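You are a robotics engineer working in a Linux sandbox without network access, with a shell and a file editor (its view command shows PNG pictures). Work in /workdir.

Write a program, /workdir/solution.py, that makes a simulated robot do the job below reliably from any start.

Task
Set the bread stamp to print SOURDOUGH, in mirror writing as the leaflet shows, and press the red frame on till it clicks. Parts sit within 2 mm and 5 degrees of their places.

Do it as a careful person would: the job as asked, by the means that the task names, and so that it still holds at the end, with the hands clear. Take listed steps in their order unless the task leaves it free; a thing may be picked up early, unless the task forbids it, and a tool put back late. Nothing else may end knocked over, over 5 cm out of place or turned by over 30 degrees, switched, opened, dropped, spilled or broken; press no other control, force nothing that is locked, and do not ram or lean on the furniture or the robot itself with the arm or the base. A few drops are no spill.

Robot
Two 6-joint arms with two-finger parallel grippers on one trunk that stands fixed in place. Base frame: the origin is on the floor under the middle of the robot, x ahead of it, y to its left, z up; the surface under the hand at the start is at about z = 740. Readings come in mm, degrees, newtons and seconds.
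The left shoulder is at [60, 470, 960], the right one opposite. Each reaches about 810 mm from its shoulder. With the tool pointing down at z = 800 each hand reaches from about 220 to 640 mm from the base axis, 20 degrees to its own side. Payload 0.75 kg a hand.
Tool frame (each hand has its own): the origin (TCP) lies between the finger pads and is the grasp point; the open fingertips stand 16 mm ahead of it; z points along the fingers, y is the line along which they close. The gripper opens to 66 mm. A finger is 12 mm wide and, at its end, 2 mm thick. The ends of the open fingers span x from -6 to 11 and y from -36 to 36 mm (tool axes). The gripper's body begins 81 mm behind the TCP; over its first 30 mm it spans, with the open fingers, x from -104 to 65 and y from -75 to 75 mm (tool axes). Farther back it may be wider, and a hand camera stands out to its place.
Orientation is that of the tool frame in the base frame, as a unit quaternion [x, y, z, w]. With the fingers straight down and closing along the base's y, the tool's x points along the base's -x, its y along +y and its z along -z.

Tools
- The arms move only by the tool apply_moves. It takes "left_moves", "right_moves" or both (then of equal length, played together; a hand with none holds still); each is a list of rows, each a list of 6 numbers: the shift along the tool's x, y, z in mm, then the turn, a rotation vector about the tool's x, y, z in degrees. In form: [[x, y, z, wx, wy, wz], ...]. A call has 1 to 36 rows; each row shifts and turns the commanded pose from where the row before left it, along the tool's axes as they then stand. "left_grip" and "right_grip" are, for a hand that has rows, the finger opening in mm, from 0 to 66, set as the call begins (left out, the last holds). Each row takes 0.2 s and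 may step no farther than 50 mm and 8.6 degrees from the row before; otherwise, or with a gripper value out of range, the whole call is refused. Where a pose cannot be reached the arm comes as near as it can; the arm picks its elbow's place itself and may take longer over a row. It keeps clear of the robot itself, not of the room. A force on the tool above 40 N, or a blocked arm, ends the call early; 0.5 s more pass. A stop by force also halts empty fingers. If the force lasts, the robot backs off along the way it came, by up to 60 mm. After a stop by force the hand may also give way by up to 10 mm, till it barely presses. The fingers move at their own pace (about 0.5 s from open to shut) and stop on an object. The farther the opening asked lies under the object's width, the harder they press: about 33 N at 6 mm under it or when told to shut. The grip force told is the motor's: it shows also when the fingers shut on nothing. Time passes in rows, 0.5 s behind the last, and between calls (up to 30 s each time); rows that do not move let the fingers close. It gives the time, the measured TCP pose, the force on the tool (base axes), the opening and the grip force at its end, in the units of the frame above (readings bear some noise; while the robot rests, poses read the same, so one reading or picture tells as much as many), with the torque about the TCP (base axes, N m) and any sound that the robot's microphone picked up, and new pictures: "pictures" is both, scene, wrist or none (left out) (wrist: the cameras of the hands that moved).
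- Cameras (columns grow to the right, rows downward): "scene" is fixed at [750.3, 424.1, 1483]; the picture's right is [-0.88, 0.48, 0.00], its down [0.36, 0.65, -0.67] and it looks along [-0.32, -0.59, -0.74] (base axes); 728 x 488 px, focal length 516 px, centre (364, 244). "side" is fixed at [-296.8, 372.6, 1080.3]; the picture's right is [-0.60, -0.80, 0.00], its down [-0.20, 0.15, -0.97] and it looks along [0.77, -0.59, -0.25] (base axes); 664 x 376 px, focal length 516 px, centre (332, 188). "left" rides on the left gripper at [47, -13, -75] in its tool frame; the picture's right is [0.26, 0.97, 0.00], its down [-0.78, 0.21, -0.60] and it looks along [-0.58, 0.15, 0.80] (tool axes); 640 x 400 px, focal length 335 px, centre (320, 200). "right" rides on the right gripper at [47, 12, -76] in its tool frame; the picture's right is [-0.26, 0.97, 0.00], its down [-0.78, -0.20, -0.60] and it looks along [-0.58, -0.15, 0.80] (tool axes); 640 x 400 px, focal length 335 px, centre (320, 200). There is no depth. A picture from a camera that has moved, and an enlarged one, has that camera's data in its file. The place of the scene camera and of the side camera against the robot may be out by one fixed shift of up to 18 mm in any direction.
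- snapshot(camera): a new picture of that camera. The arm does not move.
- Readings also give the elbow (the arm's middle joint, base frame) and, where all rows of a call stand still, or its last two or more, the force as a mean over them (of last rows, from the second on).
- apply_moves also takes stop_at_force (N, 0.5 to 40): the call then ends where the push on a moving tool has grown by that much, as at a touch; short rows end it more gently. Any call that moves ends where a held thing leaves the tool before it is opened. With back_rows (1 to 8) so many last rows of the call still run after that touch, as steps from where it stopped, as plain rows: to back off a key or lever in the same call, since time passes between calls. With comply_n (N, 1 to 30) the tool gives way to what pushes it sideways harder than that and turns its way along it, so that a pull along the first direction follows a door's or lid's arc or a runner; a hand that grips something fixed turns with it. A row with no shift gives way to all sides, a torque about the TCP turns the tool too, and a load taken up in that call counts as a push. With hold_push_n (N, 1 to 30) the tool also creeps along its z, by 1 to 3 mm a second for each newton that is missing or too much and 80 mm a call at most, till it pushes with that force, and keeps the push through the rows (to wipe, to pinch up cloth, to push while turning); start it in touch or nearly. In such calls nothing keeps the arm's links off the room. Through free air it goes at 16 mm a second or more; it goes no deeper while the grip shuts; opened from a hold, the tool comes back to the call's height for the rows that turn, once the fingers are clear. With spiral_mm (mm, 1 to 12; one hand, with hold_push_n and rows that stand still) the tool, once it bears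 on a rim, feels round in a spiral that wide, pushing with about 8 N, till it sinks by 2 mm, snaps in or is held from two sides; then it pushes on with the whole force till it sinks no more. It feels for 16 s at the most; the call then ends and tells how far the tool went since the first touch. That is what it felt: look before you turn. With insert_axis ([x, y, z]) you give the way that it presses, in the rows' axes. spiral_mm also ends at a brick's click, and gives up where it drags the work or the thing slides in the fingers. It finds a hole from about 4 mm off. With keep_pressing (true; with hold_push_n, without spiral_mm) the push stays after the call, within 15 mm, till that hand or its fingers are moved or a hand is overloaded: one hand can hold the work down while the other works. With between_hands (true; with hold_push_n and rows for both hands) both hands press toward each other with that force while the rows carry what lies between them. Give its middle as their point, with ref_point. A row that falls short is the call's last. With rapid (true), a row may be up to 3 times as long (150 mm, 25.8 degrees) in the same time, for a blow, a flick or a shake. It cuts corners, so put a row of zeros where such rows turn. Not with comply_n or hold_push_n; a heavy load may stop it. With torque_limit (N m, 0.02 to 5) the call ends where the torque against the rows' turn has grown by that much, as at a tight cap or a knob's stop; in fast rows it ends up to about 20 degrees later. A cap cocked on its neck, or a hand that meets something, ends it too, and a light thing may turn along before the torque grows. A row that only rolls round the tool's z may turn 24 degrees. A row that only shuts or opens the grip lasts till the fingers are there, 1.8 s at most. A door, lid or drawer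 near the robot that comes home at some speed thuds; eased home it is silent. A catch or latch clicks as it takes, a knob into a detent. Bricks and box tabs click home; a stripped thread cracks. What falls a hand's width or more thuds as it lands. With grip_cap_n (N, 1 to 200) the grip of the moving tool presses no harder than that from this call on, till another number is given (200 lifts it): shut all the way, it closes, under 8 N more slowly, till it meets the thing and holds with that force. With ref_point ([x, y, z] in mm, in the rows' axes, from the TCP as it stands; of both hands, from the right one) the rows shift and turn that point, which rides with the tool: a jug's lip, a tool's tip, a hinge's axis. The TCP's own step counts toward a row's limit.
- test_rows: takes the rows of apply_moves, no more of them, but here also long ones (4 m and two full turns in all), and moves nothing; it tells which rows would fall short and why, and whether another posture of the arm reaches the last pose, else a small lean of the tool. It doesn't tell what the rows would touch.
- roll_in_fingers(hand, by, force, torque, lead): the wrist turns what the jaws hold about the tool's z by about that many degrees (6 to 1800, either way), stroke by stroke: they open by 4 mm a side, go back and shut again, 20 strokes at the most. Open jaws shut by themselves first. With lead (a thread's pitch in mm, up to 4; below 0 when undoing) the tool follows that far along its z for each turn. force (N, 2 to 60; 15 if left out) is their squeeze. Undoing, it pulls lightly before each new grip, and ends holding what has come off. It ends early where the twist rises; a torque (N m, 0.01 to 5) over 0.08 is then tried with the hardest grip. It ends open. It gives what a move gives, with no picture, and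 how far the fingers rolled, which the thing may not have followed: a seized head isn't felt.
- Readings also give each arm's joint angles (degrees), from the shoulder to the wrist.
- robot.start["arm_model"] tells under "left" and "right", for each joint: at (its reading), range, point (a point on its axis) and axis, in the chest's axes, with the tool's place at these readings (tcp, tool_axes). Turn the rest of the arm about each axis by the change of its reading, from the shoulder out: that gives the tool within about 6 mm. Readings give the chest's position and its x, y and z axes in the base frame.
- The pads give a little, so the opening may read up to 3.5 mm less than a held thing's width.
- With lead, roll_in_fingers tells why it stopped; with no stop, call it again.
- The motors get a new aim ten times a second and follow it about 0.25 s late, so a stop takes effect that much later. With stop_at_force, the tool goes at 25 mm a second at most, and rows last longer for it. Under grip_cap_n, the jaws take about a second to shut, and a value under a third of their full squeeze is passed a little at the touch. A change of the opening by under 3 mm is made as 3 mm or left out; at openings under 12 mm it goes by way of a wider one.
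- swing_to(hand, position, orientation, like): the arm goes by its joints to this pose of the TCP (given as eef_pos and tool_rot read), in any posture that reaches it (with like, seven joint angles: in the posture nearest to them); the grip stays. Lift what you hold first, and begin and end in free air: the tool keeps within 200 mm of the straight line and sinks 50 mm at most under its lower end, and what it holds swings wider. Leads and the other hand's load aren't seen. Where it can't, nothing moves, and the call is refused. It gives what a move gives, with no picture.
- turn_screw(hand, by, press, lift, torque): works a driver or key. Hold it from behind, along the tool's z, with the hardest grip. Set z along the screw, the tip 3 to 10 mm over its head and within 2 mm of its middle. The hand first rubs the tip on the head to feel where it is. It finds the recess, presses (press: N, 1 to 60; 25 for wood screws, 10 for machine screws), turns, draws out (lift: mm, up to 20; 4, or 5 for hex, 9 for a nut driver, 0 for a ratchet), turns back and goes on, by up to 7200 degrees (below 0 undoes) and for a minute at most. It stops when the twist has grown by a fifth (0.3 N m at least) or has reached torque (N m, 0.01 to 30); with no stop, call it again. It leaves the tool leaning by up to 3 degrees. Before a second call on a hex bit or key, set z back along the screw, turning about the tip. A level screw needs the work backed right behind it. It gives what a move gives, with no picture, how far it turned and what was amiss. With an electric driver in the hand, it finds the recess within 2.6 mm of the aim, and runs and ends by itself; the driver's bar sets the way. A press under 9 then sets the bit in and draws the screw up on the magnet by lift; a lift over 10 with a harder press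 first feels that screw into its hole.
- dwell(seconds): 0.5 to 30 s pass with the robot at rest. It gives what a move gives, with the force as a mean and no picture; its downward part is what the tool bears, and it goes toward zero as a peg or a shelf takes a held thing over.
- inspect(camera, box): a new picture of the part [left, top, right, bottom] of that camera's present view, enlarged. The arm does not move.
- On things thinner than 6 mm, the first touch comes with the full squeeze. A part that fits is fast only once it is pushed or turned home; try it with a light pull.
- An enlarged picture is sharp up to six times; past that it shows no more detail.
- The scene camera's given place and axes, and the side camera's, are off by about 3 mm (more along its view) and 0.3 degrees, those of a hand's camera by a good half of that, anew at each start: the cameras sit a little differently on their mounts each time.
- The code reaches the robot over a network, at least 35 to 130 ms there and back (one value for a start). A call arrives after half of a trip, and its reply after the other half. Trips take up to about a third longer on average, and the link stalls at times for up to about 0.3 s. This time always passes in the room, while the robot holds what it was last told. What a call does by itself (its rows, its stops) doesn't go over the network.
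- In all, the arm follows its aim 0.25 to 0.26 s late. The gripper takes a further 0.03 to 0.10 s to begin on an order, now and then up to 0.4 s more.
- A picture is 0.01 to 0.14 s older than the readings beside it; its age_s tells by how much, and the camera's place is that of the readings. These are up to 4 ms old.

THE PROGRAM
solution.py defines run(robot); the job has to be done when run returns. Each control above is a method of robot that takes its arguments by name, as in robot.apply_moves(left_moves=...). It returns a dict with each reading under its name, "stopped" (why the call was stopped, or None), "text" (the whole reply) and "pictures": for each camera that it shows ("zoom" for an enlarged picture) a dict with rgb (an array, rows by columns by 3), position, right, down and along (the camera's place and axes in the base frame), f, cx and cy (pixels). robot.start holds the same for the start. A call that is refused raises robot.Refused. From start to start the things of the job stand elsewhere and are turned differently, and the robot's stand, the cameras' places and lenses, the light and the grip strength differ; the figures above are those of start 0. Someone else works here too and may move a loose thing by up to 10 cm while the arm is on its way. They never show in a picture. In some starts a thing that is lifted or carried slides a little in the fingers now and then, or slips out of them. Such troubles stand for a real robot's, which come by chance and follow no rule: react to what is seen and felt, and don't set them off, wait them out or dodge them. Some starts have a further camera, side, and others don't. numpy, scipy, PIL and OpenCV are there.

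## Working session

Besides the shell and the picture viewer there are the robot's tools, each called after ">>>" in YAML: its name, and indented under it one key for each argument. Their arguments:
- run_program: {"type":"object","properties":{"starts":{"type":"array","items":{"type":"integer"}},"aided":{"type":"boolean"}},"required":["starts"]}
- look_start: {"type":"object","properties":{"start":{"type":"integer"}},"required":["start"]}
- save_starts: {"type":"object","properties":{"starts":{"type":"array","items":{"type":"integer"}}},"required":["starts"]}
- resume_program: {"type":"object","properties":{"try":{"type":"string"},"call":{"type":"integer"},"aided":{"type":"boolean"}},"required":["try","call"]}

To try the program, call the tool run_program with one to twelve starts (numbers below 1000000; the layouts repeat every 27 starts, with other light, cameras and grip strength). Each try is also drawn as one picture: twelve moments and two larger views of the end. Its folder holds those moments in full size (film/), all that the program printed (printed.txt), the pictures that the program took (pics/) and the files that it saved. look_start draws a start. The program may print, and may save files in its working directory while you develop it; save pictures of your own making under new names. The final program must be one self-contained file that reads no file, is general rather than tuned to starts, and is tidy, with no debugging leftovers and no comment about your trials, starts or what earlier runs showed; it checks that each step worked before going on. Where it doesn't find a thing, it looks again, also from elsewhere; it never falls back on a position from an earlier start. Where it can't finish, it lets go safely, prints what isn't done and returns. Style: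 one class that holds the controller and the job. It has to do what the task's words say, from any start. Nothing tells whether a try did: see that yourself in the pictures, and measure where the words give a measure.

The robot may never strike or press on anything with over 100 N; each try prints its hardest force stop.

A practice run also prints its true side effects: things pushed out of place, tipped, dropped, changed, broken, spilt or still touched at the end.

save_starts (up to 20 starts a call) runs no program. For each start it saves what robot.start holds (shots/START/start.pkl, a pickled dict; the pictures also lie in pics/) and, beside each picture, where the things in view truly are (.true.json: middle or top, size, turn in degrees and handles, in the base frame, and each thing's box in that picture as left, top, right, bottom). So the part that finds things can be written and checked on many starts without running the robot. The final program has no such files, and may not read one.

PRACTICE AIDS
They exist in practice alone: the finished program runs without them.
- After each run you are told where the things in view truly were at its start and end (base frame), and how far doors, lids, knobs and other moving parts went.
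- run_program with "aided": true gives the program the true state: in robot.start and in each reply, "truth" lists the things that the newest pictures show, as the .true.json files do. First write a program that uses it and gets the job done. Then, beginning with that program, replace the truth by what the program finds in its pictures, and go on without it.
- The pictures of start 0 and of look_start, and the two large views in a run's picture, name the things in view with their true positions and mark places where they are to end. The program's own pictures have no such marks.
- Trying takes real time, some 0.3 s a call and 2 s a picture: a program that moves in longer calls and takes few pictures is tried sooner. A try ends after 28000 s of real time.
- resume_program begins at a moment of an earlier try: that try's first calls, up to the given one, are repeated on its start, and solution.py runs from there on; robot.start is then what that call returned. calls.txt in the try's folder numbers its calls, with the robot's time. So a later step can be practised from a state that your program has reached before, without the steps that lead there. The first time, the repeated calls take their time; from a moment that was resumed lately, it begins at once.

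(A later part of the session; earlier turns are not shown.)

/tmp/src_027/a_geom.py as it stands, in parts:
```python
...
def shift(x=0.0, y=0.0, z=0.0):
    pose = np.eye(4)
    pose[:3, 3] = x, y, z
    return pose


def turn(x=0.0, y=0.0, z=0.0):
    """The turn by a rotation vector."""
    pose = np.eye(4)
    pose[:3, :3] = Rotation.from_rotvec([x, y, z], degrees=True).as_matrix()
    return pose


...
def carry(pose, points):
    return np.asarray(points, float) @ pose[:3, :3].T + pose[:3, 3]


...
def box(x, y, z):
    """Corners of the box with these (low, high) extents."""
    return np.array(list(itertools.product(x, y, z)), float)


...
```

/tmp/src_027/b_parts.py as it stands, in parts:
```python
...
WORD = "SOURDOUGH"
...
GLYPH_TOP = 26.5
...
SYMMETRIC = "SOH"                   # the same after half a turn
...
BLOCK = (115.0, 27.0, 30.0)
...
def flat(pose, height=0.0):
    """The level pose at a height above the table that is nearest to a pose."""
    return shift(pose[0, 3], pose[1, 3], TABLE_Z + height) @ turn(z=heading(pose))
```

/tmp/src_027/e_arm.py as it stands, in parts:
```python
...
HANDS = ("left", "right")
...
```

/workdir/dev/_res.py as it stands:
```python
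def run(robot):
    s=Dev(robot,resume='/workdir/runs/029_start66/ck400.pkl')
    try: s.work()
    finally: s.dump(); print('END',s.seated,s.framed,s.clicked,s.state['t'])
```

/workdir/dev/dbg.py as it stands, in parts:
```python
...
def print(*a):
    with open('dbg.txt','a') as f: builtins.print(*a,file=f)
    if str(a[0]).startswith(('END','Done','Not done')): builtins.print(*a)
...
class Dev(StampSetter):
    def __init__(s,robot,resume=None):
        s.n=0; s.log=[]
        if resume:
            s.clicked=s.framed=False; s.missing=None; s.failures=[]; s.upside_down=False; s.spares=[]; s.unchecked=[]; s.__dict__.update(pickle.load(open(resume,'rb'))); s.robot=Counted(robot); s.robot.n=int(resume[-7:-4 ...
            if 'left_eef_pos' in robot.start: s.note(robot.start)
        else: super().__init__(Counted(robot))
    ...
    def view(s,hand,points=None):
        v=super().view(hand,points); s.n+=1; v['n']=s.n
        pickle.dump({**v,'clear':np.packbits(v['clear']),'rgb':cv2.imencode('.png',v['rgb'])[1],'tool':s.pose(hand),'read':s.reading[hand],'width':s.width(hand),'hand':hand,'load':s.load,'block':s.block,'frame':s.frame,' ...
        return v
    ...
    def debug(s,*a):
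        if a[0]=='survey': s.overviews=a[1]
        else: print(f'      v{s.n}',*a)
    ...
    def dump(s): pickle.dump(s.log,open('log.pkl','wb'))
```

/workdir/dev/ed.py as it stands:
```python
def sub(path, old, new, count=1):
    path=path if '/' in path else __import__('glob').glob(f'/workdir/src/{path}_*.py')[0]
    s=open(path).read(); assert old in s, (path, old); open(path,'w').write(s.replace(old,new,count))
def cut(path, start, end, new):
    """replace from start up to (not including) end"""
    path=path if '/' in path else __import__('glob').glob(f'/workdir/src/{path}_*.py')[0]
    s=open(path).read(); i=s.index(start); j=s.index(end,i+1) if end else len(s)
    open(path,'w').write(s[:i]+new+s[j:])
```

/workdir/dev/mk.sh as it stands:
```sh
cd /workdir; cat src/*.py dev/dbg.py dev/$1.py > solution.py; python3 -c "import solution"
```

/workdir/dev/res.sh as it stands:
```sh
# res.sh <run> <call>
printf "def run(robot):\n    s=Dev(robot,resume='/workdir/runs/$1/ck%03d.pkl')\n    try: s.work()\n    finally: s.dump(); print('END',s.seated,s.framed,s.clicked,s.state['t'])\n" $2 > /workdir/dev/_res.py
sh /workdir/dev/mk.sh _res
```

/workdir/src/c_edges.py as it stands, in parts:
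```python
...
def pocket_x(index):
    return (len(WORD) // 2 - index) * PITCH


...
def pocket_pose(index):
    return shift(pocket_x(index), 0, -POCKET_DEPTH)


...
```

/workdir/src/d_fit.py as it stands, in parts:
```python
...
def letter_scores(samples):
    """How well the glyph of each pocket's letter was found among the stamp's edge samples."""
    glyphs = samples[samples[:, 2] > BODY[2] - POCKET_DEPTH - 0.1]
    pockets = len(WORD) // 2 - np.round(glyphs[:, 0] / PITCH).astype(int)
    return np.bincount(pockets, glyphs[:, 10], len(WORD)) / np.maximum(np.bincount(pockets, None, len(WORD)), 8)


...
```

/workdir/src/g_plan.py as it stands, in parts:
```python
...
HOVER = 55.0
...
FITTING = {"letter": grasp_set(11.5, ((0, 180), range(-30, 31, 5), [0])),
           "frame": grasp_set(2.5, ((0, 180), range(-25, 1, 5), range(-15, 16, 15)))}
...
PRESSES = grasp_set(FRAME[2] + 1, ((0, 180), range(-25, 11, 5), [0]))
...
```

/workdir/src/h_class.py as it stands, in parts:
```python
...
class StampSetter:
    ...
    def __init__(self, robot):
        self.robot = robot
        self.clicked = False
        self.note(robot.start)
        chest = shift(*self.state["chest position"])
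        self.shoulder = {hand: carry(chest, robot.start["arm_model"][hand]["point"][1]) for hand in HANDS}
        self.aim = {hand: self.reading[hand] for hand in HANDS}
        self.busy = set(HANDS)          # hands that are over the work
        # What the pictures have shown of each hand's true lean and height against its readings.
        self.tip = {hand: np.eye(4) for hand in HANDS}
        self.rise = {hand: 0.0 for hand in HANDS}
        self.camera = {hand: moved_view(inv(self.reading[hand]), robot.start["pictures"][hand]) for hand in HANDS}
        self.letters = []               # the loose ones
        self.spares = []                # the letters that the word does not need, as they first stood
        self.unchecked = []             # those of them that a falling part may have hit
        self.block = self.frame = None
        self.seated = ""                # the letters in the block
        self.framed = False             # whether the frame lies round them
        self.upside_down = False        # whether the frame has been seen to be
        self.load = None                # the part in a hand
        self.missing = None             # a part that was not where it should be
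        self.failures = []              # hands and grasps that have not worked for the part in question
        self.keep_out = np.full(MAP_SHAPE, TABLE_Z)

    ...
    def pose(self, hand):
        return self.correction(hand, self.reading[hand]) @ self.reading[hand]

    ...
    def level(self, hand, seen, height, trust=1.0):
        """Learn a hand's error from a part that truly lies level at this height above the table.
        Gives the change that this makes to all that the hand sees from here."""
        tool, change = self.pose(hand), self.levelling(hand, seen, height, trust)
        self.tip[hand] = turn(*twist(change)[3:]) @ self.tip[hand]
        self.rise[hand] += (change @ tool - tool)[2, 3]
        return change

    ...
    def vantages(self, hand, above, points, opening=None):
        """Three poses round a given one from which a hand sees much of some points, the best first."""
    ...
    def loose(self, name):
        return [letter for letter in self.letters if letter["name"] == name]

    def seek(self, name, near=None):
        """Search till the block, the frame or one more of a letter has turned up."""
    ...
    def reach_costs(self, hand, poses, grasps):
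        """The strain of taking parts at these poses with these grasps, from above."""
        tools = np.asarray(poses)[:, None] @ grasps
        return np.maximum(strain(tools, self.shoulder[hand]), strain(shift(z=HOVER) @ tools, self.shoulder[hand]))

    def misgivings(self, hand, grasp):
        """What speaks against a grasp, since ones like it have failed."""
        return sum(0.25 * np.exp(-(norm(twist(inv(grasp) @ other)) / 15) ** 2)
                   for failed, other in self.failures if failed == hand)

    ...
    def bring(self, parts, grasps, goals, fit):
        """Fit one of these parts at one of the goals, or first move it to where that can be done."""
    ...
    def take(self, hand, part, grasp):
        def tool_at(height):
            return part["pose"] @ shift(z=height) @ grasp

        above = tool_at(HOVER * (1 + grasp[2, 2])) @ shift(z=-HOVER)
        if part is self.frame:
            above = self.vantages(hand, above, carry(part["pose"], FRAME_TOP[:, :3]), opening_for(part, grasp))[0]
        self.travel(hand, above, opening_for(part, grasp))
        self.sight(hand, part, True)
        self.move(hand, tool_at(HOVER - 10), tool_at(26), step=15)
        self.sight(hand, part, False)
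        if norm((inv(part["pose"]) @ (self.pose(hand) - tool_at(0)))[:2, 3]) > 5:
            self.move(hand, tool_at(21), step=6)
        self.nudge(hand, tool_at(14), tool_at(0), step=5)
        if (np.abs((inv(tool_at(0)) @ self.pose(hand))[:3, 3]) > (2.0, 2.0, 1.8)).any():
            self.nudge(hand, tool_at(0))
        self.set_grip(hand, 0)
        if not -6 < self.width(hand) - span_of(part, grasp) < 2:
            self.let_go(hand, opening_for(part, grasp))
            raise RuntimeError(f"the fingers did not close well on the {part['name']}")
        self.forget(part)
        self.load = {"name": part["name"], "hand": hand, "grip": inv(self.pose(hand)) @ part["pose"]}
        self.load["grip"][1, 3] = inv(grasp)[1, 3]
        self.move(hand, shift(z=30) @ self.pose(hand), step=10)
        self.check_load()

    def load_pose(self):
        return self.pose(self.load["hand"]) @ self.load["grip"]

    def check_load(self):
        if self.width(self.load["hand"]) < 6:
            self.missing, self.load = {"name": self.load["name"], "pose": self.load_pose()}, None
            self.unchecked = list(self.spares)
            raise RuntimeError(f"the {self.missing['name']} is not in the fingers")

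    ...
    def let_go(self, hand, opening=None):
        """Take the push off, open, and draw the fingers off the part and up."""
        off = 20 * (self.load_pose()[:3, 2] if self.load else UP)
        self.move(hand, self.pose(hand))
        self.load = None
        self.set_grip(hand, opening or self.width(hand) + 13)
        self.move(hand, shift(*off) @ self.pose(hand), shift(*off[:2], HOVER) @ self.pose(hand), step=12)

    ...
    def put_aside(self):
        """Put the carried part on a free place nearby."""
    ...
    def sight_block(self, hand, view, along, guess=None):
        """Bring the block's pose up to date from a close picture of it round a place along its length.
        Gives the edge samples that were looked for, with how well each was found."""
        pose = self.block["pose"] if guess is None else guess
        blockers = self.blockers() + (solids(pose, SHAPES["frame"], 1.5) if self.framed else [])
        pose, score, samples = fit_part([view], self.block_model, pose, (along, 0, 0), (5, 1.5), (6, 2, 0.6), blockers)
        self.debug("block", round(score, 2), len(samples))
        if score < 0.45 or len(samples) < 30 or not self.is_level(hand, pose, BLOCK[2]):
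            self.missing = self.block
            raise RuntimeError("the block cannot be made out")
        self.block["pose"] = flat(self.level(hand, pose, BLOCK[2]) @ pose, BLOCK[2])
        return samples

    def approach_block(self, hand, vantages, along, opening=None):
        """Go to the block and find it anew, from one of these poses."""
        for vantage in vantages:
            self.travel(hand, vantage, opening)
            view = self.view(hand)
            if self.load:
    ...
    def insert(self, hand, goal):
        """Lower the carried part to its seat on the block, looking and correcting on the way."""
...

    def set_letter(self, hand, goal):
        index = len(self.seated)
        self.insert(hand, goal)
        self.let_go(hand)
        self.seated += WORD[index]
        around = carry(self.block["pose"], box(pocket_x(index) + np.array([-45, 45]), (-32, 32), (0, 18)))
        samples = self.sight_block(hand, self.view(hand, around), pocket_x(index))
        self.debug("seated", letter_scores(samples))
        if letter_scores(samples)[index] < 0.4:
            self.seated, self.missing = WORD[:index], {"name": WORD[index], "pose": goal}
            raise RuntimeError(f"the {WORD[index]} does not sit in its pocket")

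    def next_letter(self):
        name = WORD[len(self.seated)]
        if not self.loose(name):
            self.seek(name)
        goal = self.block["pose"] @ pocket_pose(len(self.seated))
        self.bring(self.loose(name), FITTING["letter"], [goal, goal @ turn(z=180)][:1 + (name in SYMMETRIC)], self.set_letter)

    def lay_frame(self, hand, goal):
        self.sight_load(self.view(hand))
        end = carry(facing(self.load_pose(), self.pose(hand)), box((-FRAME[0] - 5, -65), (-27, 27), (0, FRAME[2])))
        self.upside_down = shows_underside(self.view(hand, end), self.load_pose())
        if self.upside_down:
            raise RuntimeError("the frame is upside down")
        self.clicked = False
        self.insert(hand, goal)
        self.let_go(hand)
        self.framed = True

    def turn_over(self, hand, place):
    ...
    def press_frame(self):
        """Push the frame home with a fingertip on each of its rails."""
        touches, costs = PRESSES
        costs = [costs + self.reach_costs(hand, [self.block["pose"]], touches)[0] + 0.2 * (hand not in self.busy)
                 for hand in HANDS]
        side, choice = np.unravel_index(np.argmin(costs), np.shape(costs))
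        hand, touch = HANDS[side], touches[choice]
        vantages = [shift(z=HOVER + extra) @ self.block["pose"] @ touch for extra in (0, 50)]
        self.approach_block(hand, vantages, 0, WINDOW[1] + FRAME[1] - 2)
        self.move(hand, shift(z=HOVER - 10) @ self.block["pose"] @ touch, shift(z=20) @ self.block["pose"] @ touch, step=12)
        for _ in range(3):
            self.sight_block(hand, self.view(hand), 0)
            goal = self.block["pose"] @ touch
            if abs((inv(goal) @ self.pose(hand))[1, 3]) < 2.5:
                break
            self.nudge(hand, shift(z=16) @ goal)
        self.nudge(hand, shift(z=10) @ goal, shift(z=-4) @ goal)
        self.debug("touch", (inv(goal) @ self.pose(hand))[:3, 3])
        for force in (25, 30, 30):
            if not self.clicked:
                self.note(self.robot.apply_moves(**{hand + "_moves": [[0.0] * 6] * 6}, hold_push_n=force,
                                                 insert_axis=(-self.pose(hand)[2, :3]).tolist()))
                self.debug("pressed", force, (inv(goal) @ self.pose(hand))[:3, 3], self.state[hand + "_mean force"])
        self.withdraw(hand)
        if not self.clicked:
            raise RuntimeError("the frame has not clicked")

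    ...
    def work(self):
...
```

View /tmp/a.png

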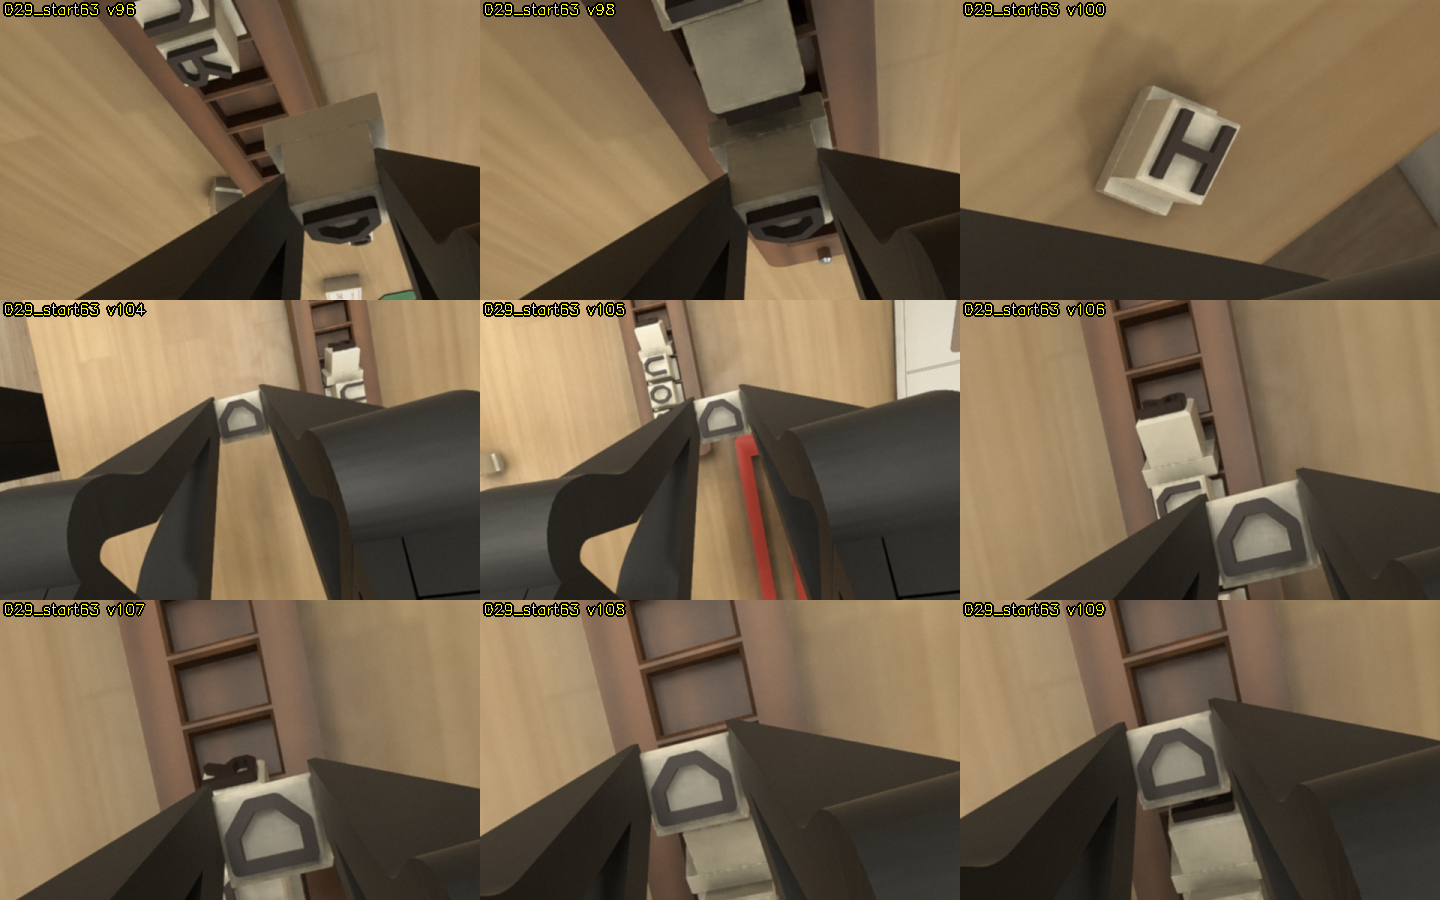

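```bash
cd /workdir; cat > /tmp/p.py <<'EOF'
exec(open('/workdir/dev/ed.py').read())
sub('h','''        self.framed = False             # whether the frame lies round them
''','''        self.doubted = set()            # the pockets of those that have yet to be seen sitting well
        self.framed = False             # whether the frame lies round them
''')
sub('h','''    def misgivings(self, hand, grasp):''','''    def easiest(self, pose, grasps):
        """The hand and the grasp that come most easily to a part at this pose."""
        grasps, costs = grasps
        costs = [costs + self.reach_costs(hand, [pose], grasps)[0] + 0.2 * (hand not in self.busy) for hand in HANDS]
        side, choice = np.unravel_index(np.argmin(costs), np.shape(costs))
        return HANDS[side], grasps[choice]

    def misgivings(self, hand, grasp):''')
cut('h','''        touches, costs = PRESSES''','''        vantages = [shift(z=HOVER + extra)''','''        hand, touch = self.easiest(self.block["pose"], PRESSES)
''')
sub('h','''        """Bring the block's pose up to date from a close picture of it round a place along its length.
        Gives the edge samples that were looked for, with how well each was found."""''','''        """Bring the block's pose up to date from a close picture of it round a place along its length."""''')
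sub('h','''        self.block["pose"] = flat(self.level(hand, pose, BLOCK[2]) @ pose, BLOCK[2])
        return samples
''','''        self.block["pose"] = flat(self.level(hand, pose, BLOCK[2]) @ pose, BLOCK[2])
        self.debug("doubted", self.doubted, letter_scores(samples)) if self.doubted else None
        self.doubted -= set(np.flatnonzero(letter_scores(samples) > 0.45))

    def sight_pocket(self, hand, index):
        around = carry(self.block["pose"], box(pocket_x(index) + np.array([-45, 45]), (-32, 32), (0, 18)))
        self.sight_block(hand, self.view(hand, around), pocket_x(index))
''')
cut('h','''    def set_letter(self, hand, goal):''','''    def lay_frame(self, hand, goal):''','''    def set_letter(self, hand, goal):
        index = len(self.seated)
        self.insert(hand, goal)
        self.let_go(hand)
        self.seated += WORD[index]
        self.doubted.add(index)
        self.sight_pocket(hand, index)

    def check_pocket(self):
        """Look from several sides at a letter in the block that is in doubt."""
        index = min(self.doubted)
        place = self.block["pose"] @ pocket_pose(index)
        hand, grasp = self.easiest(place, FITTING["letter"])
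        landmarks = carry(place, box((-20, 0, 20), (-20, 0, 20), [GLYPH_TOP]))
        for vantage in self.vantages(hand, shift(z=HOVER) @ place @ grasp, landmarks, 66):
            self.approach_block(hand, [vantage], pocket_x(index), 66)
            self.sight_pocket(hand, index)
            if index not in self.doubted:
                return
        self.seated, self.doubted = WORD[:index], set()
        raise RuntimeError(f"the {WORD[index]} does not sit in its pocket")

    def next_letter(self):
        name = WORD[len(self.seated)]
        while len(self.loose(name)) < WORD[len(self.seated):].count(name):
            self.seek(name)
        goal = self.block["pose"] @ pocket_pose(len(self.seated))
        self.bring(self.loose(name), FITTING["letter"], [goal, goal @ turn(z=180)][:1 + (name in SYMMETRIC)], self.set_letter)

''')
sub('h','''            self.check_load()
            self.put_aside()
        elif self.seated != WORD:''','''            self.check_load()
            self.doubted = set(range(len(self.seated)))
            self.put_aside()
        elif self.doubted:
            self.check_pocket()
        elif self.seated != WORD:''')
sub('/workdir/dev/dbg.py','s.spares=[];','s.spares=[]; s.doubted=set();')
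EOF
python3 /tmp/p.py
cat > dev/doubt.py <<'EOF'
class Doubter(Dev):
    """practice only: doubts all letters after some of them"""
    def set_letter(s,hand,goal):
        super().set_letter(hand,goal)
        if len(s.seated) in (1,5,9): s.doubted=set(range(len(s.seated)))
def run(robot):
    s=Doubter(robot)
    try: s.work()
    finally: s.dump(); print('END',s.seated,s.framed,s.clicked,s.state['t'])
EOF
sh dev/res.sh 029_start63 239
```

```text
(no output)
```

>>> resume_program:
  try: "029_start63"
  call: 239

```text
start 63: the program ran to its end; ended at 2139 s after 1027 calls; force stops 0; side effects: none; picture: runs/039_start63/film.png
truly, at the start (base frame, mm): bread stamp block middle [467.0, -93.0, 758.0], turned -85.0 degrees; letter s block middle [399.0, -41.0, 753.0], turned 122.0 degrees; letter o block middle [366.0, 14.0, 753.0], turned -123.0 degrees; letter u block middle [325.0, -333.0, 753.0], turned 54.0 degrees; letter r block middle [386.0, -185.0, 753.0], turned 76.0 degrees; letter d block middle [378.0, -93.0, 753.0], turned -115.0 degrees; letter o block middle [497.0, 166.0, 753.0], turned 85.0 degrees; letter u block middle [572.0, 101.0, 753.0], turned -36.0 degrees; letter g block middle [374.0, -415.0, 753.0], turned 134.0 degrees; letter h block middle [294.0, -272.0, 753.0], turned -151.0 degrees; stamp frame middle [593.0, -232.0, 745.0], turned -90.0 degrees; letter y block middle [327.0, -105.0, 753.0], turned -85.0 degrees; letter e block middle [482.0, -285.0, 753.0], turned -98.0 degrees; thermometer middle [362.0, 255.0, 748.0], turned -82.0 degrees; green mailer right inner wall middle [401.0, 354.0, 741.0], turned to 0.0 degrees (shut 90.0, open 0.0)
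truly, at the end (base frame, mm): bread stamp block middle [522.0, -15.0, 758.0], turned -89.0 degrees; letter s block middle [523.0, -98.0, 774.0], turned -89.0 degrees; letter o block middle [523.0, -78.0, 774.0], turned -89.0 degrees; letter u block middle [522.0, -57.0, 774.0], turned -89.0 degrees; letter r block middle [522.0, -32.0, 775.0], turned -89.0 degrees; letter d block middle [375.0, -156.0, 753.0], turned -56.0 degrees; letter o block middle [497.0, 166.0, 753.0], turned 85.0 degrees; letter u block middle [572.0, 101.0, 753.0], turned -36.0 degrees; letter g block middle [374.0, -415.0, 753.0], turned 134.0 degrees; letter h block middle [294.0, -272.0, 753.0], turned -151.0 degrees; stamp frame middle [593.0, -232.0, 745.0], turned -90.0 degrees; green mailer right front ear middle [320.0, 427.0, 741.0], turned to -0.0 degrees (shut 90.0, open 0.0); green mailer right outer wall middle [401.0, 418.0, 741.0], turned to -0.0 degrees (shut 90.0, open 0.0); green mailer right wall top middle [401.0, 385.0, 741.0], turned to 0.0 degrees (shut 90.0, open 0.0); green mailer right inner wall middle [401.0, 354.0, 741.0], turned to 0.0 degrees (shut 90.0, open 0.0); green mailer front wall middle [319.0, 540.0, 741.0], turned to 0.0 degrees (shut 90.0, open 0.0)
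truly, parts that move: green mailer right inner wall turns from 90 (shut) to 0 (open) degrees: 0 at the start, 0 to 0 on the way, 0 at the end; green mailer right front ear turns from 90 (shut) to 0 (open) degrees: -0 at the start, -0 to -0 on the way, -0 at the end; green mailer right outer wall turns from 90 (shut) to 0 (open) degrees: -0 at the start, -0 to -0 on the way, -0 at the end; green mailer right wall top turns from 90 (shut) to 0 (open) degrees: 0 at the start, 0 to 0 on the way, 0 at the end; green mailer front wall turns from 90 (shut) to 0 (open) degrees: 0 at the start, 0 to 0 on the way, 0 at the end; green mailer right back ear turns from 90 (shut) to 0 (open) degrees: 0 at the start, 0 to 0 on the way, 0 at the end; green mailer right lid wing turns from 90 (shut) to 0 (open) degrees: 0 at the start, 0 to 0 on the way, 0 at the end
Not done: the letters RDOUGH are not set, and the frame is not on.
END SOU False False 2139.2
```

```bash
cd /workdir; grep -n "Setback\|doubted" runs/039_start63/dbg.txt | head -30; sh dev/mk.sh doubt; cat dev/brief.py
```

```text
16:      v102 doubted {0, 1, 2, 3} [0.87 0.87 0.   0.   0.   0.   0.   0.   0.  ]
18:      v103 doubted {2, 3} [0.73 0.75 0.   0.   0.   0.   0.   0.   0.  ]
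23:      v104 doubted {2, 3} [0.8  0.86 0.86 0.01 0.   0.   0.   0.   0.  ]
25:      v105 doubted {3} [0.78 0.85 0.81 0.   0.   0.   0.   0.   0.  ]
30:      v106 doubted {3} [0.78 0.86 0.86 0.01 0.   0.   0.   0.   0.  ]
32:      v107 doubted {3} [0.   0.88 0.86 0.01 0.   0.   0.   0.   0.  ]
36:      v108 doubted {3} [0.82 0.86 0.86 0.02 0.   0.   0.   0.   0.  ]
38:      v109 doubted {3} [0.   0.88 0.88 0.   0.   0.   0.   0.   0.  ]
42:      v110 doubted {3} [0.83 0.88 0.88 0.01 0.   0.   0.   0.   0.  ]
44:      v111 doubted {3} [0.   0.88 0.86 0.   0.   0.   0.   0.   0.  ]
45:Setback: the R does not sit in its pocket
66:Setback: the R cannot be found
87:Setback: the R cannot be found
108:Setback: the R cannot be found
129:Setback: the R cannot be found
150:Setback: the R cannot be found
171:Setback: the R cannot be found
192:Setback: the R cannot be found
213:Setback: the R cannot be found
234:Setback: the R cannot be found
255:Setback: the R cannot be found
276:Setback: the R cannot be found
297:Setback: the R cannot be found
318:Setback: the R cannot be found
import sys,re,glob
for f in sorted(glob.glob(f'/workdir/runs/{sys.argv[1]}*/dbg.txt')):
  print('=====',f.split('/')[-2]); line=''
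  for l in open(f):
    l=l.rstrip()
    m=re.match(r'\s+v(\d+) off \[(.*)\]',l)
    if m:
        v=[float(x) for x in m[2].split()]
        if abs(v[0])+abs(v[1])<20 and v[2]<28: line+=f' ({v[0]:.1f},{v[1]:.1f},{v[2]:.1f}'+(f' r{v[3]:.0f},{v[4]:.0f},{v[5]:.0f}' if max(map(abs,v[3:]))>2 else '')+')'
        else: line+=f' v{m[1]}' if not re.search(r' v\d+$',line) else ''
    elif 'wiggle' in l: line+='W'
    elif 'checkpoint' in l: ck=l.split()[1]
    elif l.startswith('   t='):
        m=re.search(r'F \[(.*?)\](.*)',l); F=[float(x) for x in m[1].split(',')]
        if F[2]>9: line+=f' F{F[2]:.0f}'
    elif l.startswith('   width'): line+=' w'+l.split()[-1]
    elif ' seated [' in l:
        v=[float(x) for x in re.search(r'\[(.*)\]',l)[1].split()]; v=[x for x in v if x>0]; line+=f' s{v[-1] if v else 0:.2f}'
    elif 'pitch [' in l:
        m=re.search(r'\[(.*)\] (.*)',l); e=sorted(map(int,m[1].split(','))); line+=f' p{e[-1]}/{e[-2]}'
    elif 'load moved' in l:
        v=[abs(float(x)) for x in re.search(r'\[(.*)\]',l)[1].split()]
        if max(v[:3])>2.5 or max(v[3:])>4: line+=' LM'+re.sub(r'\s+',' ',re.search(r'\[(.*)\]',l)[0])
    elif re.match(r'\s+v\d+ (load|block|frame in)',l) or not l or l.startswith('SURVEY'): pass
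    elif re.match(r'\s+v\d+ (touch|pressed)',l): line+=' '+re.sub(r'\s+',' ',l.split(None,1)[1])
    elif l.startswith('TAKE'):
        print(line); line=f'#{ck} '+re.sub(r'\s+',' ',re.sub(r' q .*','',l[5:])).replace('left','L').replace('right','R').replace('spin ','s').replace('tilt ','t')
    else: print(line); line=l[:200]
  print(line)
```

>>> run_program:
  starts: [81,82,83,84,85,86,87,88,89,90,91,92]

```text
start 81: the program ran to its end; ended at 849 s after 501 calls; force stops 1, the hardest at 40 N; side effects: none; picture: runs/040_start81/film.png
truly, at the start (base frame, mm): bread stamp block middle [479.0, -119.0, 758.0], turned -93.0 degrees; letter s block middle [495.0, 133.0, 753.0], turned -174.0 degrees; letter o block middle [345.0, -208.0, 753.0], turned 108.0 degrees; letter u block middle [320.0, -19.0, 753.0], turned 71.0 degrees; letter r block middle [412.0, -144.0, 753.0], turned 164.0 degrees; letter d block middle [557.0, 60.0, 753.0], turned -113.0 degrees; letter o block middle [380.0, -54.0, 753.0], turned 1.0 degrees; letter u block middle [419.0, -296.0, 753.0], turned 148.0 degrees; letter g block middle [306.0, -257.0, 753.0], turned -142.0 degrees; letter h block middle [384.0, 194.0, 753.0], turned -45.0 degrees; stamp frame middle [599.0, -123.0, 745.0], turned -94.0 degrees; letter y block middle [327.0, -105.0, 753.0], turned -85.0 degrees; thermometer middle [362.0, 255.0, 748.0], turned -82.0 degrees; letter e block middle [482.0, -285.0, 753.0], turned -98.0 degrees; green mailer right inner wall middle [402.0, 353.0, 741.0], turned to 0.0 degrees (shut 90.0, open 0.0); salt box middle [537.0, 330.0, 748.0], turned -98.0 degrees
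truly, at the end (base frame, mm): bread stamp block middle [479.0, -113.0, 758.0], turned -92.0 degrees; letter s block middle [477.0, -197.0, 774.0], turned 88.0 degrees; letter o block middle [480.0, -93.0, 774.0], turned -92.0 degrees; letter u block middle [478.0, -155.0, 774.0], turned -92.0 degrees; letter r block middle [479.0, -134.0, 774.0], turned -92.0 degrees; letter d block middle [479.0, -113.0, 774.0], turned -92.0 degrees; letter o block middle [477.0, -176.0, 774.0], turned 88.0 degrees; letter u block middle [481.0, -71.0, 774.0], turned -92.0 degrees; letter g block middle [481.0, -50.0, 774.0], turned -92.0 degrees; letter h block middle [482.0, -29.0, 774.0], turned 88.0 degrees; stamp frame middle [479.0, -113.0, 774.0], turned -92.0 degrees; green mailer right front ear middle [320.0, 426.0, 741.0], turned to -0.0 degrees (shut 90.0, open 0.0); green mailer right outer wall middle [402.0, 417.0, 741.0], turned to -0.0 degrees (shut 90.0, open 0.0); green mailer right wall top middle [402.0, 385.0, 741.0], turned to 0.0 degrees (shut 90.0, open 0.0); green mailer right inner wall middle [402.0, 353.0, 741.0], turned to 0.0 degrees (shut 90.0, open 0.0); green mailer front wall middle [319.0, 540.0, 741.0], turned to 0.0 degrees (shut 90.0, open 0.0)
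truly, parts that move: green mailer right inner wall turns from 90 (shut) to 0 (open) degrees: 0 at the start, 0 to 0 on the way, 0 at the end; green mailer right front ear turns from 90 (shut) to 0 (open) degrees: -0 at the start, -0 to -0 on the way, -0 at the end; green mailer right outer wall turns from 90 (shut) to 0 (open) degrees: -0 at the start, -0 to -0 on the way, -0 at the end; green mailer right wall top turns from 90 (shut) to 0 (open) degrees: 0 at the start, 0 to 0 on the way, 0 at the end; green mailer front wall turns from 90 (shut) to 0 (open) degrees: 0 at the start, 0 to 0 on the way, 0 at the end; green mailer right lid wing turns from 90 (shut) to 0 (open) degrees: 0 at the start, 0 to 0 on the way, 0 at the end; green mailer right back ear turns from 90 (shut) to 0 (open) degrees: 0 at the start, 0 to 0 on the way, 0 at the end
Done: the stamp prints SOURDOUGH, and the frame has clicked home.
END SOURDOUGH True True 848.5

start 82: the program ran to its end; ended at 739 s after 430 calls; force stops 0; side effects: none; picture: runs/040_start82/film.png
truly, at the start (base frame, mm): bread stamp block middle [464.0, -76.0, 758.0], turned -82.0 degrees; letter s block middle [411.0, 140.0, 753.0], turned 134.0 degrees; letter o block middle [328.0, 22.0, 753.0], turned 71.0 degrees; letter u block middle [349.0, -196.0, 753.0], turned 144.0 degrees; letter r block middle [287.0, -273.0, 753.0], turned 95.0 degrees; letter d block middle [284.0, 94.0, 753.0], turned -55.0 degrees; letter o block middle [370.0, -96.0, 753.0], turned 100.0 degrees; letter u block middle [299.0, -59.0, 753.0], turned 91.0 degrees; letter g block middle [281.0, -363.0, 753.0], turned 159.0 degrees; letter h block middle [358.0, 145.0, 753.0], turned -82.0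 degrees; stamp frame middle [571.0, -141.0, 745.0], turned -95.0 degrees; letter y block middle [277.0, -105.0, 753.0], turned -85.0 degrees; thermometer middle [312.0, 255.0, 748.0], turned -82.0 degrees; letter e block middle [432.0, -285.0, 753.0], turned -98.0 degrees; green mailer right inner wall middle [352.0, 353.0, 741.0], turned to 0.0 degrees (shut 90.0, open 0.0); salt box middle [487.0, 330.0, 748.0], turned -98.0 degrees
truly, at the end (base frame, mm): bread stamp block middle [461.0, -74.0, 758.0], turned -81.0 degrees; letter s block middle [475.0, -157.0, 774.0], turned -81.0 degrees; letter o block middle [458.0, -53.0, 774.0], turned 99.0 degrees; letter u block middle [468.0, -115.0, 774.0], turned -81.0 degrees; letter r block middle [465.0, -95.0, 774.0], turned -81.0 degrees; letter d block middle [461.0, -74.0, 774.0], turned -81.0 degrees; letter o block middle [471.0, -136.0, 774.0], turned -81.0 degrees; letter u block middle [455.0, -33.0, 774.0], turned -81.0 degrees; letter g block middle [451.0, -12.0, 774.0], turned -81.0 degrees; letter h block middle [448.0, 9.0, 774.0], turned 99.0 degrees; stamp frame middle [461.0, -74.0, 774.0], turned -81.0 degrees; letter e block middle [432.0, -285.0, 753.0], turned -98.0 degrees; thermometer middle [312.0, 255.0, 748.0], turned -82.0 degrees; letter y block middle [277.0, -105.0, 753.0], turned -85.0 degrees
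truly, parts that move: green mailer right inner wall turns from 90 (shut) to 0 (open) degrees: 0 at the start, 0 to 0 on the way, 0 at the end; green mailer right lid wing turns from 90 (shut) to 0 (open) degrees: 0 at the start, 0 to 0 on the way, 0 at the end; green mailer lid turns from 90 (shut) to 0 (open) degrees: -0 at the start, -0 to -0 on the way, -0 at the end; green mailer right wall top turns from 90 (shut) to 0 (open) degrees: 0 at the start, 0 to 0 on the way, 0 at the end; green mailer right outer wall turns from 90 (shut) to 0 (open) degrees: -0 at the start, -0 to -0 on the way, -0 at the end; green mailer right front ear turns from 90 (shut) to 0 (open) degrees: -0 at the start, -0 to -0 on the way, -0 at the end; green mailer right back ear turns from 90 (shut) to 0 (open) degrees: 0 at the start, 0 to 0 on the way, 0 at the end
Done: the stamp prints SOURDOUGH, and the frame has clicked home.
END SOURDOUGH True True 738.9

start 83: the program ran to its end; ended at 706 s after 430 calls; force stops 0; side effects: none; picture: runs/040_start83/film.png
truly, at the start (base frame, mm): bread stamp block middle [443.0, -134.0, 758.0], turned -90.0 degrees; letter s block middle [414.0, 160.0, 753.0], turned -102.0 degrees; letter o block middle [363.0, -234.0, 753.0], turned -176.0 degrees; letter u block middle [386.0, -288.0, 753.0], turned -135.0 degrees; letter r block middle [430.0, 110.0, 753.0], turned 128.0 degrees; letter d block middle [330.0, -170.0, 753.0], turned 157.0 degrees; letter o block middle [346.0, -34.0, 753.0], turned 133.0 degrees; letter u block middle [330.0, -305.0, 753.0], turned 105.0 degrees; letter g block middle [376.0, -92.0, 753.0], turned 12.0 degrees; letter h block middle [320.0, 62.0, 753.0], turned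 -129.0 degrees; stamp frame middle [532.0, -40.0, 745.0], turned 86.0 degrees; letter y block middle [327.0, -105.0, 753.0], turned -85.0 degrees; thermometer middle [362.0, 255.0, 748.0], turned -82.0 degrees; letter e block middle [482.0, -285.0, 753.0], turned -98.0 degrees; green mailer right inner wall middle [401.0, 354.0, 741.0], turned to 0.0 degrees (shut 90.0, open 0.0); salt box middle [537.0, 330.0, 748.0], turned -98.0 degrees
truly, at the end (base frame, mm): bread stamp block middle [445.0, -132.0, 758.0], turned -91.0 degrees; letter s block middle [445.0, -216.0, 774.0], turned 89.0 degrees; letter o block middle [446.0, -111.0, 774.0], turned 89.0 degrees; letter u block middle [445.0, -174.0, 774.0], turned -91.0 degrees; letter r block middle [445.0, -153.0, 774.0], turned -91.0 degrees; letter d block middle [446.0, -132.0, 774.0], turned -91.0 degrees; letter o block middle [445.0, -195.0, 774.0], turned -91.0 degrees; letter u block middle [446.0, -90.0, 774.0], turned -91.0 degrees; letter g block middle [447.0, -69.0, 774.0], turned -91.0 degrees; letter h block middle [447.0, -48.0, 774.0], turned -91.0 degrees; stamp frame middle [445.0, -132.0, 774.0], turned 89.0 degrees; green mailer right front ear middle [320.0, 427.0, 741.0], turned to -0.0 degrees (shut 90.0, open 0.0); green mailer right outer wall middle [401.0, 418.0, 741.0], turned to -0.0 degrees (shut 90.0, open 0.0); green mailer right wall top middle [401.0, 385.0, 741.0], turned to 0.0 degrees (shut 90.0, open 0.0); green mailer right inner wall middle [401.0, 354.0, 741.0], turned to 0.0 degrees (shut 90.0, open 0.0); green mailer front wall middle [319.0, 540.0, 741.0], turned to 0.0 degrees (shut 90.0, open 0.0)
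truly, parts that move: green mailer right inner wall turns from 90 (shut) to 0 (open) degrees: 0 at the start, 0 to 0 on the way, 0 at the end; green mailer right front ear turns from 90 (shut) to 0 (open) degrees: -0 at the start, -0 to -0 on the way, -0 at the end; green mailer right outer wall turns from 90 (shut) to 0 (open) degrees: -0 at the start, -0 to -0 on the way, -0 at the end; green mailer right wall top turns from 90 (shut) to 0 (open) degrees: 0 at the start, 0 to 0 on the way, 0 at the end; green mailer front wall turns from 90 (shut) to 0 (open) degrees: 0 at the start, 0 to 0 on the way, 0 at the end; green mailer right back ear turns from 90 (shut) to 0 (open) degrees: 0 at the start, 0 to 0 on the way, 0 at the end
Done: the stamp prints SOURDOUGH, and the frame has clicked home.
END SOURDOUGH True True 705.9

start 84: the program ran to its end; ended at 665 s after 407 calls; force stops 0; side effects: none; picture: runs/040_start84/film.png
truly, at the start (base frame, mm): bread stamp block middle [508.0, -173.0, 758.0], turned -79.0 degrees; letter s block middle [361.0, -274.0, 753.0], turned -150.0 degrees; letter o block middle [407.0, 60.0, 753.0], turned -149.0 degrees; letter u block middle [321.0, -174.0, 753.0], turned -25.0 degrees; letter r block middle [370.0, -87.0, 753.0], turned -77.0 degrees; letter d block middle [553.0, -443.0, 753.0], turned -24.0 degrees; letter o block middle [532.0, 16.0, 753.0], turned 37.0 degrees; letter u block middle [458.0, 81.0, 753.0], turned -136.0 degrees; letter g block middle [375.0, -323.0, 753.0], turned -141.0 degrees; letter h block middle [428.0, -151.0, 753.0], turned -65.0 degrees; stamp frame middle [619.0, -63.0, 745.0], turned -96.0 degrees; letter y block middle [377.0, -155.0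, 753.0], turned -85.0 degrees; thermometer middle [412.0, 205.0, 748.0], turned -82.0 degrees; green mailer right inner wall middle [452.0, 303.0, 741.0], turned to 0.0 degrees (shut 90.0, open 0.0); letter e block middle [532.0, -335.0, 753.0], turned -98.0 degrees; green mailer right wall top middle [452.0, 335.0, 741.0], turned to 0.0 degrees (shut 90.0, open 0.0)
truly, at the end (base frame, mm): bread stamp block middle [509.0, -171.0, 758.0], turned -79.0 degrees; letter s block middle [526.0, -253.0, 774.0], turned 101.0 degrees; letter o block middle [522.0, -232.0, 774.0], turned 101.0 degrees; letter u block middle [518.0, -212.0, 774.0], turned -79.0 degrees; letter r block middle [514.0, -191.0, 774.0], turned -79.0 degrees; letter d block middle [509.0, -171.0, 774.0], turned -79.0 degrees; letter o block middle [505.0, -151.0, 774.0], turned 101.0 degrees; letter u block middle [501.0, -130.0, 774.0], turned -79.0 degrees; letter g block middle [497.0, -109.0, 774.0], turned -79.0 degrees; letter h block middle [493.0, -88.0, 774.0], turned -79.0 degrees; stamp frame middle [509.0, -171.0, 774.0], turned -79.0 degrees; green mailer front wall middle [369.0, 490.0, 741.0], turned to 0.0 degrees (shut 90.0, open 0.0); green mailer right outer wall middle [452.0, 367.0, 741.0], turned to -0.0 degrees (shut 90.0, open 0.0); green mailer middle [452.0, 490.0, 741.0], turned -90.0 degrees; green mailer right wall top middle [452.0, 335.0, 741.0], turned to 0.0 degrees (shut 90.0, open 0.0); green mailer right inner wall middle [452.0, 303.0, 741.0], turned to 0.0 degrees (shut 90.0, open 0.0)
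truly, parts that move: green mailer right inner wall turns from 90 (shut) to 0 (open) degrees: 0 at the start, 0 to 0 on the way, 0 at the end; green mailer right wall top turns from 90 (shut) to 0 (open) degrees: 0 at the start, 0 to 0 on the way, 0 at the end; green mailer right front ear turns from 90 (shut) to 0 (open) degrees: -0 at the start, -0 to -0 on the way, -0 at the end; green mailer front wall turns from 90 (shut) to 0 (open) degrees: 0 at the start, 0 to 0 on the way, 0 at the end; green mailer right outer wall turns from 90 (shut) to 0 (open) degrees: -0 at the start, -0 to -0 on the way, -0 at the end
Done: the stamp prints SOURDOUGH, and the frame has clicked home.
END SOURDOUGH True True 665.2

start 85: the program ran to its end; ended at 715 s after 436 calls; force stops 0; side effects: none; picture: runs/040_start85/film.png
truly, at the start (base frame, mm): bread stamp block middle [503.0, -235.0, 758.0], turned -78.0 degrees; letter s block middle [450.0, 40.0, 753.0], turned -38.0 degrees; letter o block middle [366.0, 16.0, 753.0], turned -2.0 degrees; letter u block middle [383.0, -452.0, 753.0], turned -94.0 degrees; letter r block middle [291.0, -160.0, 753.0], turned 90.0 degrees; letter d block middle [396.0, -291.0, 753.0], turned -144.0 degrees; letter o block middle [517.0, -12.0, 753.0], turned 31.0 degrees; letter u block middle [358.0, -112.0, 753.0], turned -11.0 degrees; letter g block middle [304.0, -265.0, 753.0], turned -109.0 degrees; letter h block middle [388.0, -153.0, 753.0], turned -92.0 degrees; stamp frame middle [602.0, -130.0, 745.0], turned -91.0 degrees; letter e block middle [482.0, -385.0, 753.0], turned -98.0 degrees; thermometer middle [362.0, 155.0, 748.0], turned -82.0 degrees; letter y block middle [327.0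, -205.0, 753.0], turned -85.0 degrees; green mailer right inner wall middle [402.0, 253.0, 741.0], turned to 0.0 degrees (shut 90.0, open 0.0); salt box middle [537.0, 230.0, 748.0], turned -98.0 degrees
truly, at the end (base frame, mm): bread stamp block middle [504.0, -232.0, 758.0], turned -78.0 degrees; letter s block middle [521.0, -314.0, 774.0], turned 102.0 degrees; letter o block middle [517.0, -293.0, 774.0], turned 102.0 degrees; letter u block middle [495.0, -191.0, 774.0], turned -78.0 degrees; letter r block middle [508.0, -252.0, 774.0], turned -78.0 degrees; letter d block middle [504.0, -232.0, 774.0], turned -78.0 degrees; letter o block middle [500.0, -212.0, 774.0], turned 102.0 degrees; letter u block middle [513.0, -273.0, 774.0], turned -78.0 degrees; letter g block middle [491.0, -171.0, 774.0], turned -78.0 degrees; letter h block middle [486.0, -150.0, 774.0], turned 102.0 degrees; stamp frame middle [504.0, -232.0, 774.0], turned -78.0 degrees; green mailer right front ear middle [320.0, 326.0, 741.0], turned to -0.0 degrees (shut 90.0, open 0.0); green mailer right outer wall middle [402.0, 317.0, 741.0], turned to -0.0 degrees (shut 90.0, open 0.0); letter e block middle [482.0, -385.0, 753.0], turned -98.0 degrees; green mailer right wall top middle [402.0, 285.0, 741.0], turned to 0.0 degrees (shut 90.0, open 0.0); green mailer back wall middle [485.0, 440.0, 741.0], turned to -0.0 degrees (shut 90.0, open 0.0)
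truly, parts that move: green mailer right inner wall turns from 90 (shut) to 0 (open) degrees: 0 at the start, 0 to 0 on the way, 0 at the end; green mailer right front ear turns from 90 (shut) to 0 (open) degrees: -0 at the start, -0 to -0 on the way, -0 at the end; green mailer right outer wall turns from 90 (shut) to 0 (open) degrees: -0 at the start, -0 to -0 on the way, -0 at the end; green mailer right wall top turns from 90 (shut) to 0 (open) degrees: 0 at the start, 0 to 0 on the way, 0 at the end; green mailer back wall turns from 90 (shut) to 0 (open) degrees: -0 at the start, -0 to -0 on the way, -0 at the end; green mailer right back ear turns from 90 (shut) to 0 (open) degrees: 0 at the start, 0 to 0 on the way, 0 at the end; green mailer right lid wing turns from 90 (shut) to 0 (open) degrees: 0 at the start, 0 to 0 on the way, 0 at the end; green mailer front wall turns from 90 (shut) to 0 (open) degrees: 0 at the start, 0 to 0 on the way, 0 at the end
Done: the stamp prints SOURDOUGH, and the frame has clicked home.
END SOURDOUGH True True 715.4

start 86: the program ran to its end; ended at 771 s after 447 calls; force stops 0; side effects: none; picture: runs/040_start86/film.png
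truly, at the start (base frame, mm): bread stamp block middle [318.0, -350.0, 758.0], turned -90.0 degrees; letter s block middle [646.0, 80.0, 753.0], turned 76.0 degrees; letter o block middle [432.0, -69.0, 753.0], turned 29.0 degrees; letter u block middle [461.0, -347.0, 753.0], turned -36.0 degrees; letter r block middle [423.0, 200.0, 753.0], turned -156.0 degrees; letter d block middle [425.0, -15.0, 753.0], turned -166.0 degrees; letter o block middle [573.0, 53.0, 753.0], turned 129.0 degrees; letter u block middle [301.0, 57.0, 753.0], turned -152.0 degrees; letter g block middle [434.0, -182.0, 753.0], turned 127.0 degrees; letter h block middle [509.0, -96.0, 753.0], turned 14.0 degrees; stamp frame middle [592.0, -120.0, 745.0], turned 86.0 degrees; letter y block middle [327.0, -105.0, 753.0], turned -85.0 degrees; thermometer middle [362.0, 255.0, 748.0], turned -82.0 degrees; letter e block middle [482.0, -285.0, 753.0], turned -98.0 degrees; green mailer right inner wall middle [402.0, 353.0, 741.0], turned to 0.0 degrees (shut 90.0, open 0.0); salt box middle [537.0, 330.0, 748.0], turned -98.0 degrees
truly, at the end (base frame, mm): bread stamp block middle [328.0, -344.0, 758.0], turned -91.0 degrees; letter s block middle [327.0, -428.0, 774.0], turned -91.0 degrees; letter o block middle [327.0, -407.0, 774.0], turned -91.0 degrees; letter u block middle [327.0, -386.0, 774.0], turned -91.0 degrees; letter r block middle [328.0, -365.0, 774.0], turned -91.0 degrees; letter d block middle [328.0, -344.0, 774.0], turned -91.0 degrees; letter o block middle [328.0, -323.0, 774.0], turned -91.0 degrees; letter u block middle [329.0, -302.0, 774.0], turned -91.0 degrees; letter g block middle [329.0, -281.0, 774.0], turned -91.0 degrees; letter h block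 middle [329.0, -260.0, 774.0], turned -91.0 degrees; stamp frame middle [328.0, -344.0, 774.0], turned -91.0 degrees; green mailer right front ear middle [320.0, 426.0, 741.0], turned to -0.0 degrees (shut 90.0, open 0.0); green mailer right outer wall middle [402.0, 417.0, 741.0], turned to -0.0 degrees (shut 90.0, open 0.0); green mailer right wall top middle [402.0, 385.0, 741.0], turned to 0.0 degrees (shut 90.0, open 0.0); green mailer right inner wall middle [402.0, 353.0, 741.0], turned to 0.0 degrees (shut 90.0, open 0.0); green mailer front wall middle [319.0, 540.0, 741.0], turned to 0.0 degrees (shut 90.0, open 0.0)
truly, parts that move: green mailer right inner wall turns from 90 (shut) to 0 (open) degrees: 0 at the start, 0 to 0 on the way, 0 at the end; green mailer right front ear turns from 90 (shut) to 0 (open) degrees: -0 at the start, -0 to -0 on the way, -0 at the end; green mailer right outer wall turns from 90 (shut) to 0 (open) degrees: -0 at the start, -0 to -0 on the way, -0 at the end; green mailer right wall top turns from 90 (shut) to 0 (open) degrees: 0 at the start, 0 to 0 on the way, 0 at the end; green mailer front wall turns from 90 (shut) to 0 (open) degrees: 0 at the start, 0 to 0 on the way, 0 at the end
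Done: the stamp prints SOURDOUGH, and the frame has clicked home.
END SOURDOUGH True True 771.4

start 87: the program ran to its end; ended at 849 s after 505 calls; force stops 0; side effects: none; picture: runs/040_start87/film.png
truly, at the start (base frame, mm): bread stamp block middle [474.0, -91.0, 758.0], turned -89.0 degrees; letter s block middle [395.0, 174.0, 753.0], turned -93.0 degrees; letter o block middle [397.0, -63.0, 753.0], turned 172.0 degrees; letter u block middle [325.0, -398.0, 753.0], turned -113.0 degrees; letter r block middle [365.0, -168.0, 753.0], turned -177.0 degrees; letter d block middle [339.0, -56.0, 753.0], turned -40.0 degrees; letter o block middle [625.0, 85.0, 753.0], turned -179.0 degrees; letter u block middle [413.0, 62.0, 753.0], turned -51.0 degrees; letter g block middle [342.0, -235.0, 753.0], turned 38.0 degrees; letter h block middle [302.0, 175.0, 753.0], turned 58.0 degrees; stamp frame middle [586.0, -163.0, 745.0], turned 106.0 degrees; letter y block middle [327.0, -105.0, 753.0], turned -85.0 degrees; thermometer middle [362.0, 255.0, 748.0], turned -82.0 degrees; letter e block middle [482.0, -285.0, 753.0], turned -98.0 degrees; green mailer right inner wall middle [401.0, 354.0, 741.0], turned to 0.0 degrees (shut 90.0, open 0.0); salt box middle [537.0, 330.0, 748.0], turned -98.0 degrees
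truly, at the end (base frame, mm): bread stamp block middle [474.0, -91.0, 758.0], turned -89.0 degrees; letter s block middle [476.0, -175.0, 774.0], turned 91.0 degrees; letter o block middle [475.0, -154.0, 774.0], turned 91.0 degrees; letter u block middle [475.0, -133.0, 774.0], turned -89.0 degrees; letter r block middle [474.0, -112.0, 774.0], turned -89.0 degrees; letter d block middle [474.0, -91.0, 774.0], turned -89.0 degrees; letter o block middle [473.0, -70.0, 774.0], turned 92.0 degrees; letter u block middle [473.0, -49.0, 774.0], turned -89.0 degrees; letter g block middle [472.0, -28.0, 774.0], turned -89.0 degrees; letter h block middle [472.0, -7.0, 774.0], turned 91.0 degrees; stamp frame middle [474.0, -91.0, 774.0], turned 91.0 degrees; green mailer right front ear middle [320.0, 427.0, 741.0], turned to -0.0 degrees (shut 90.0, open 0.0); green mailer right inner wall middle [401.0, 354.0, 741.0], turned to 0.0 degrees (shut 90.0, open 0.0); green mailer front wall middle [319.0, 540.0, 741.0], turned to 0.0 degrees (shut 90.0, open 0.0); green mailer middle [401.0, 540.0, 741.0], turned -90.0 degrees; thermometer middle [362.0, 255.0, 748.0], turned -82.0 degrees
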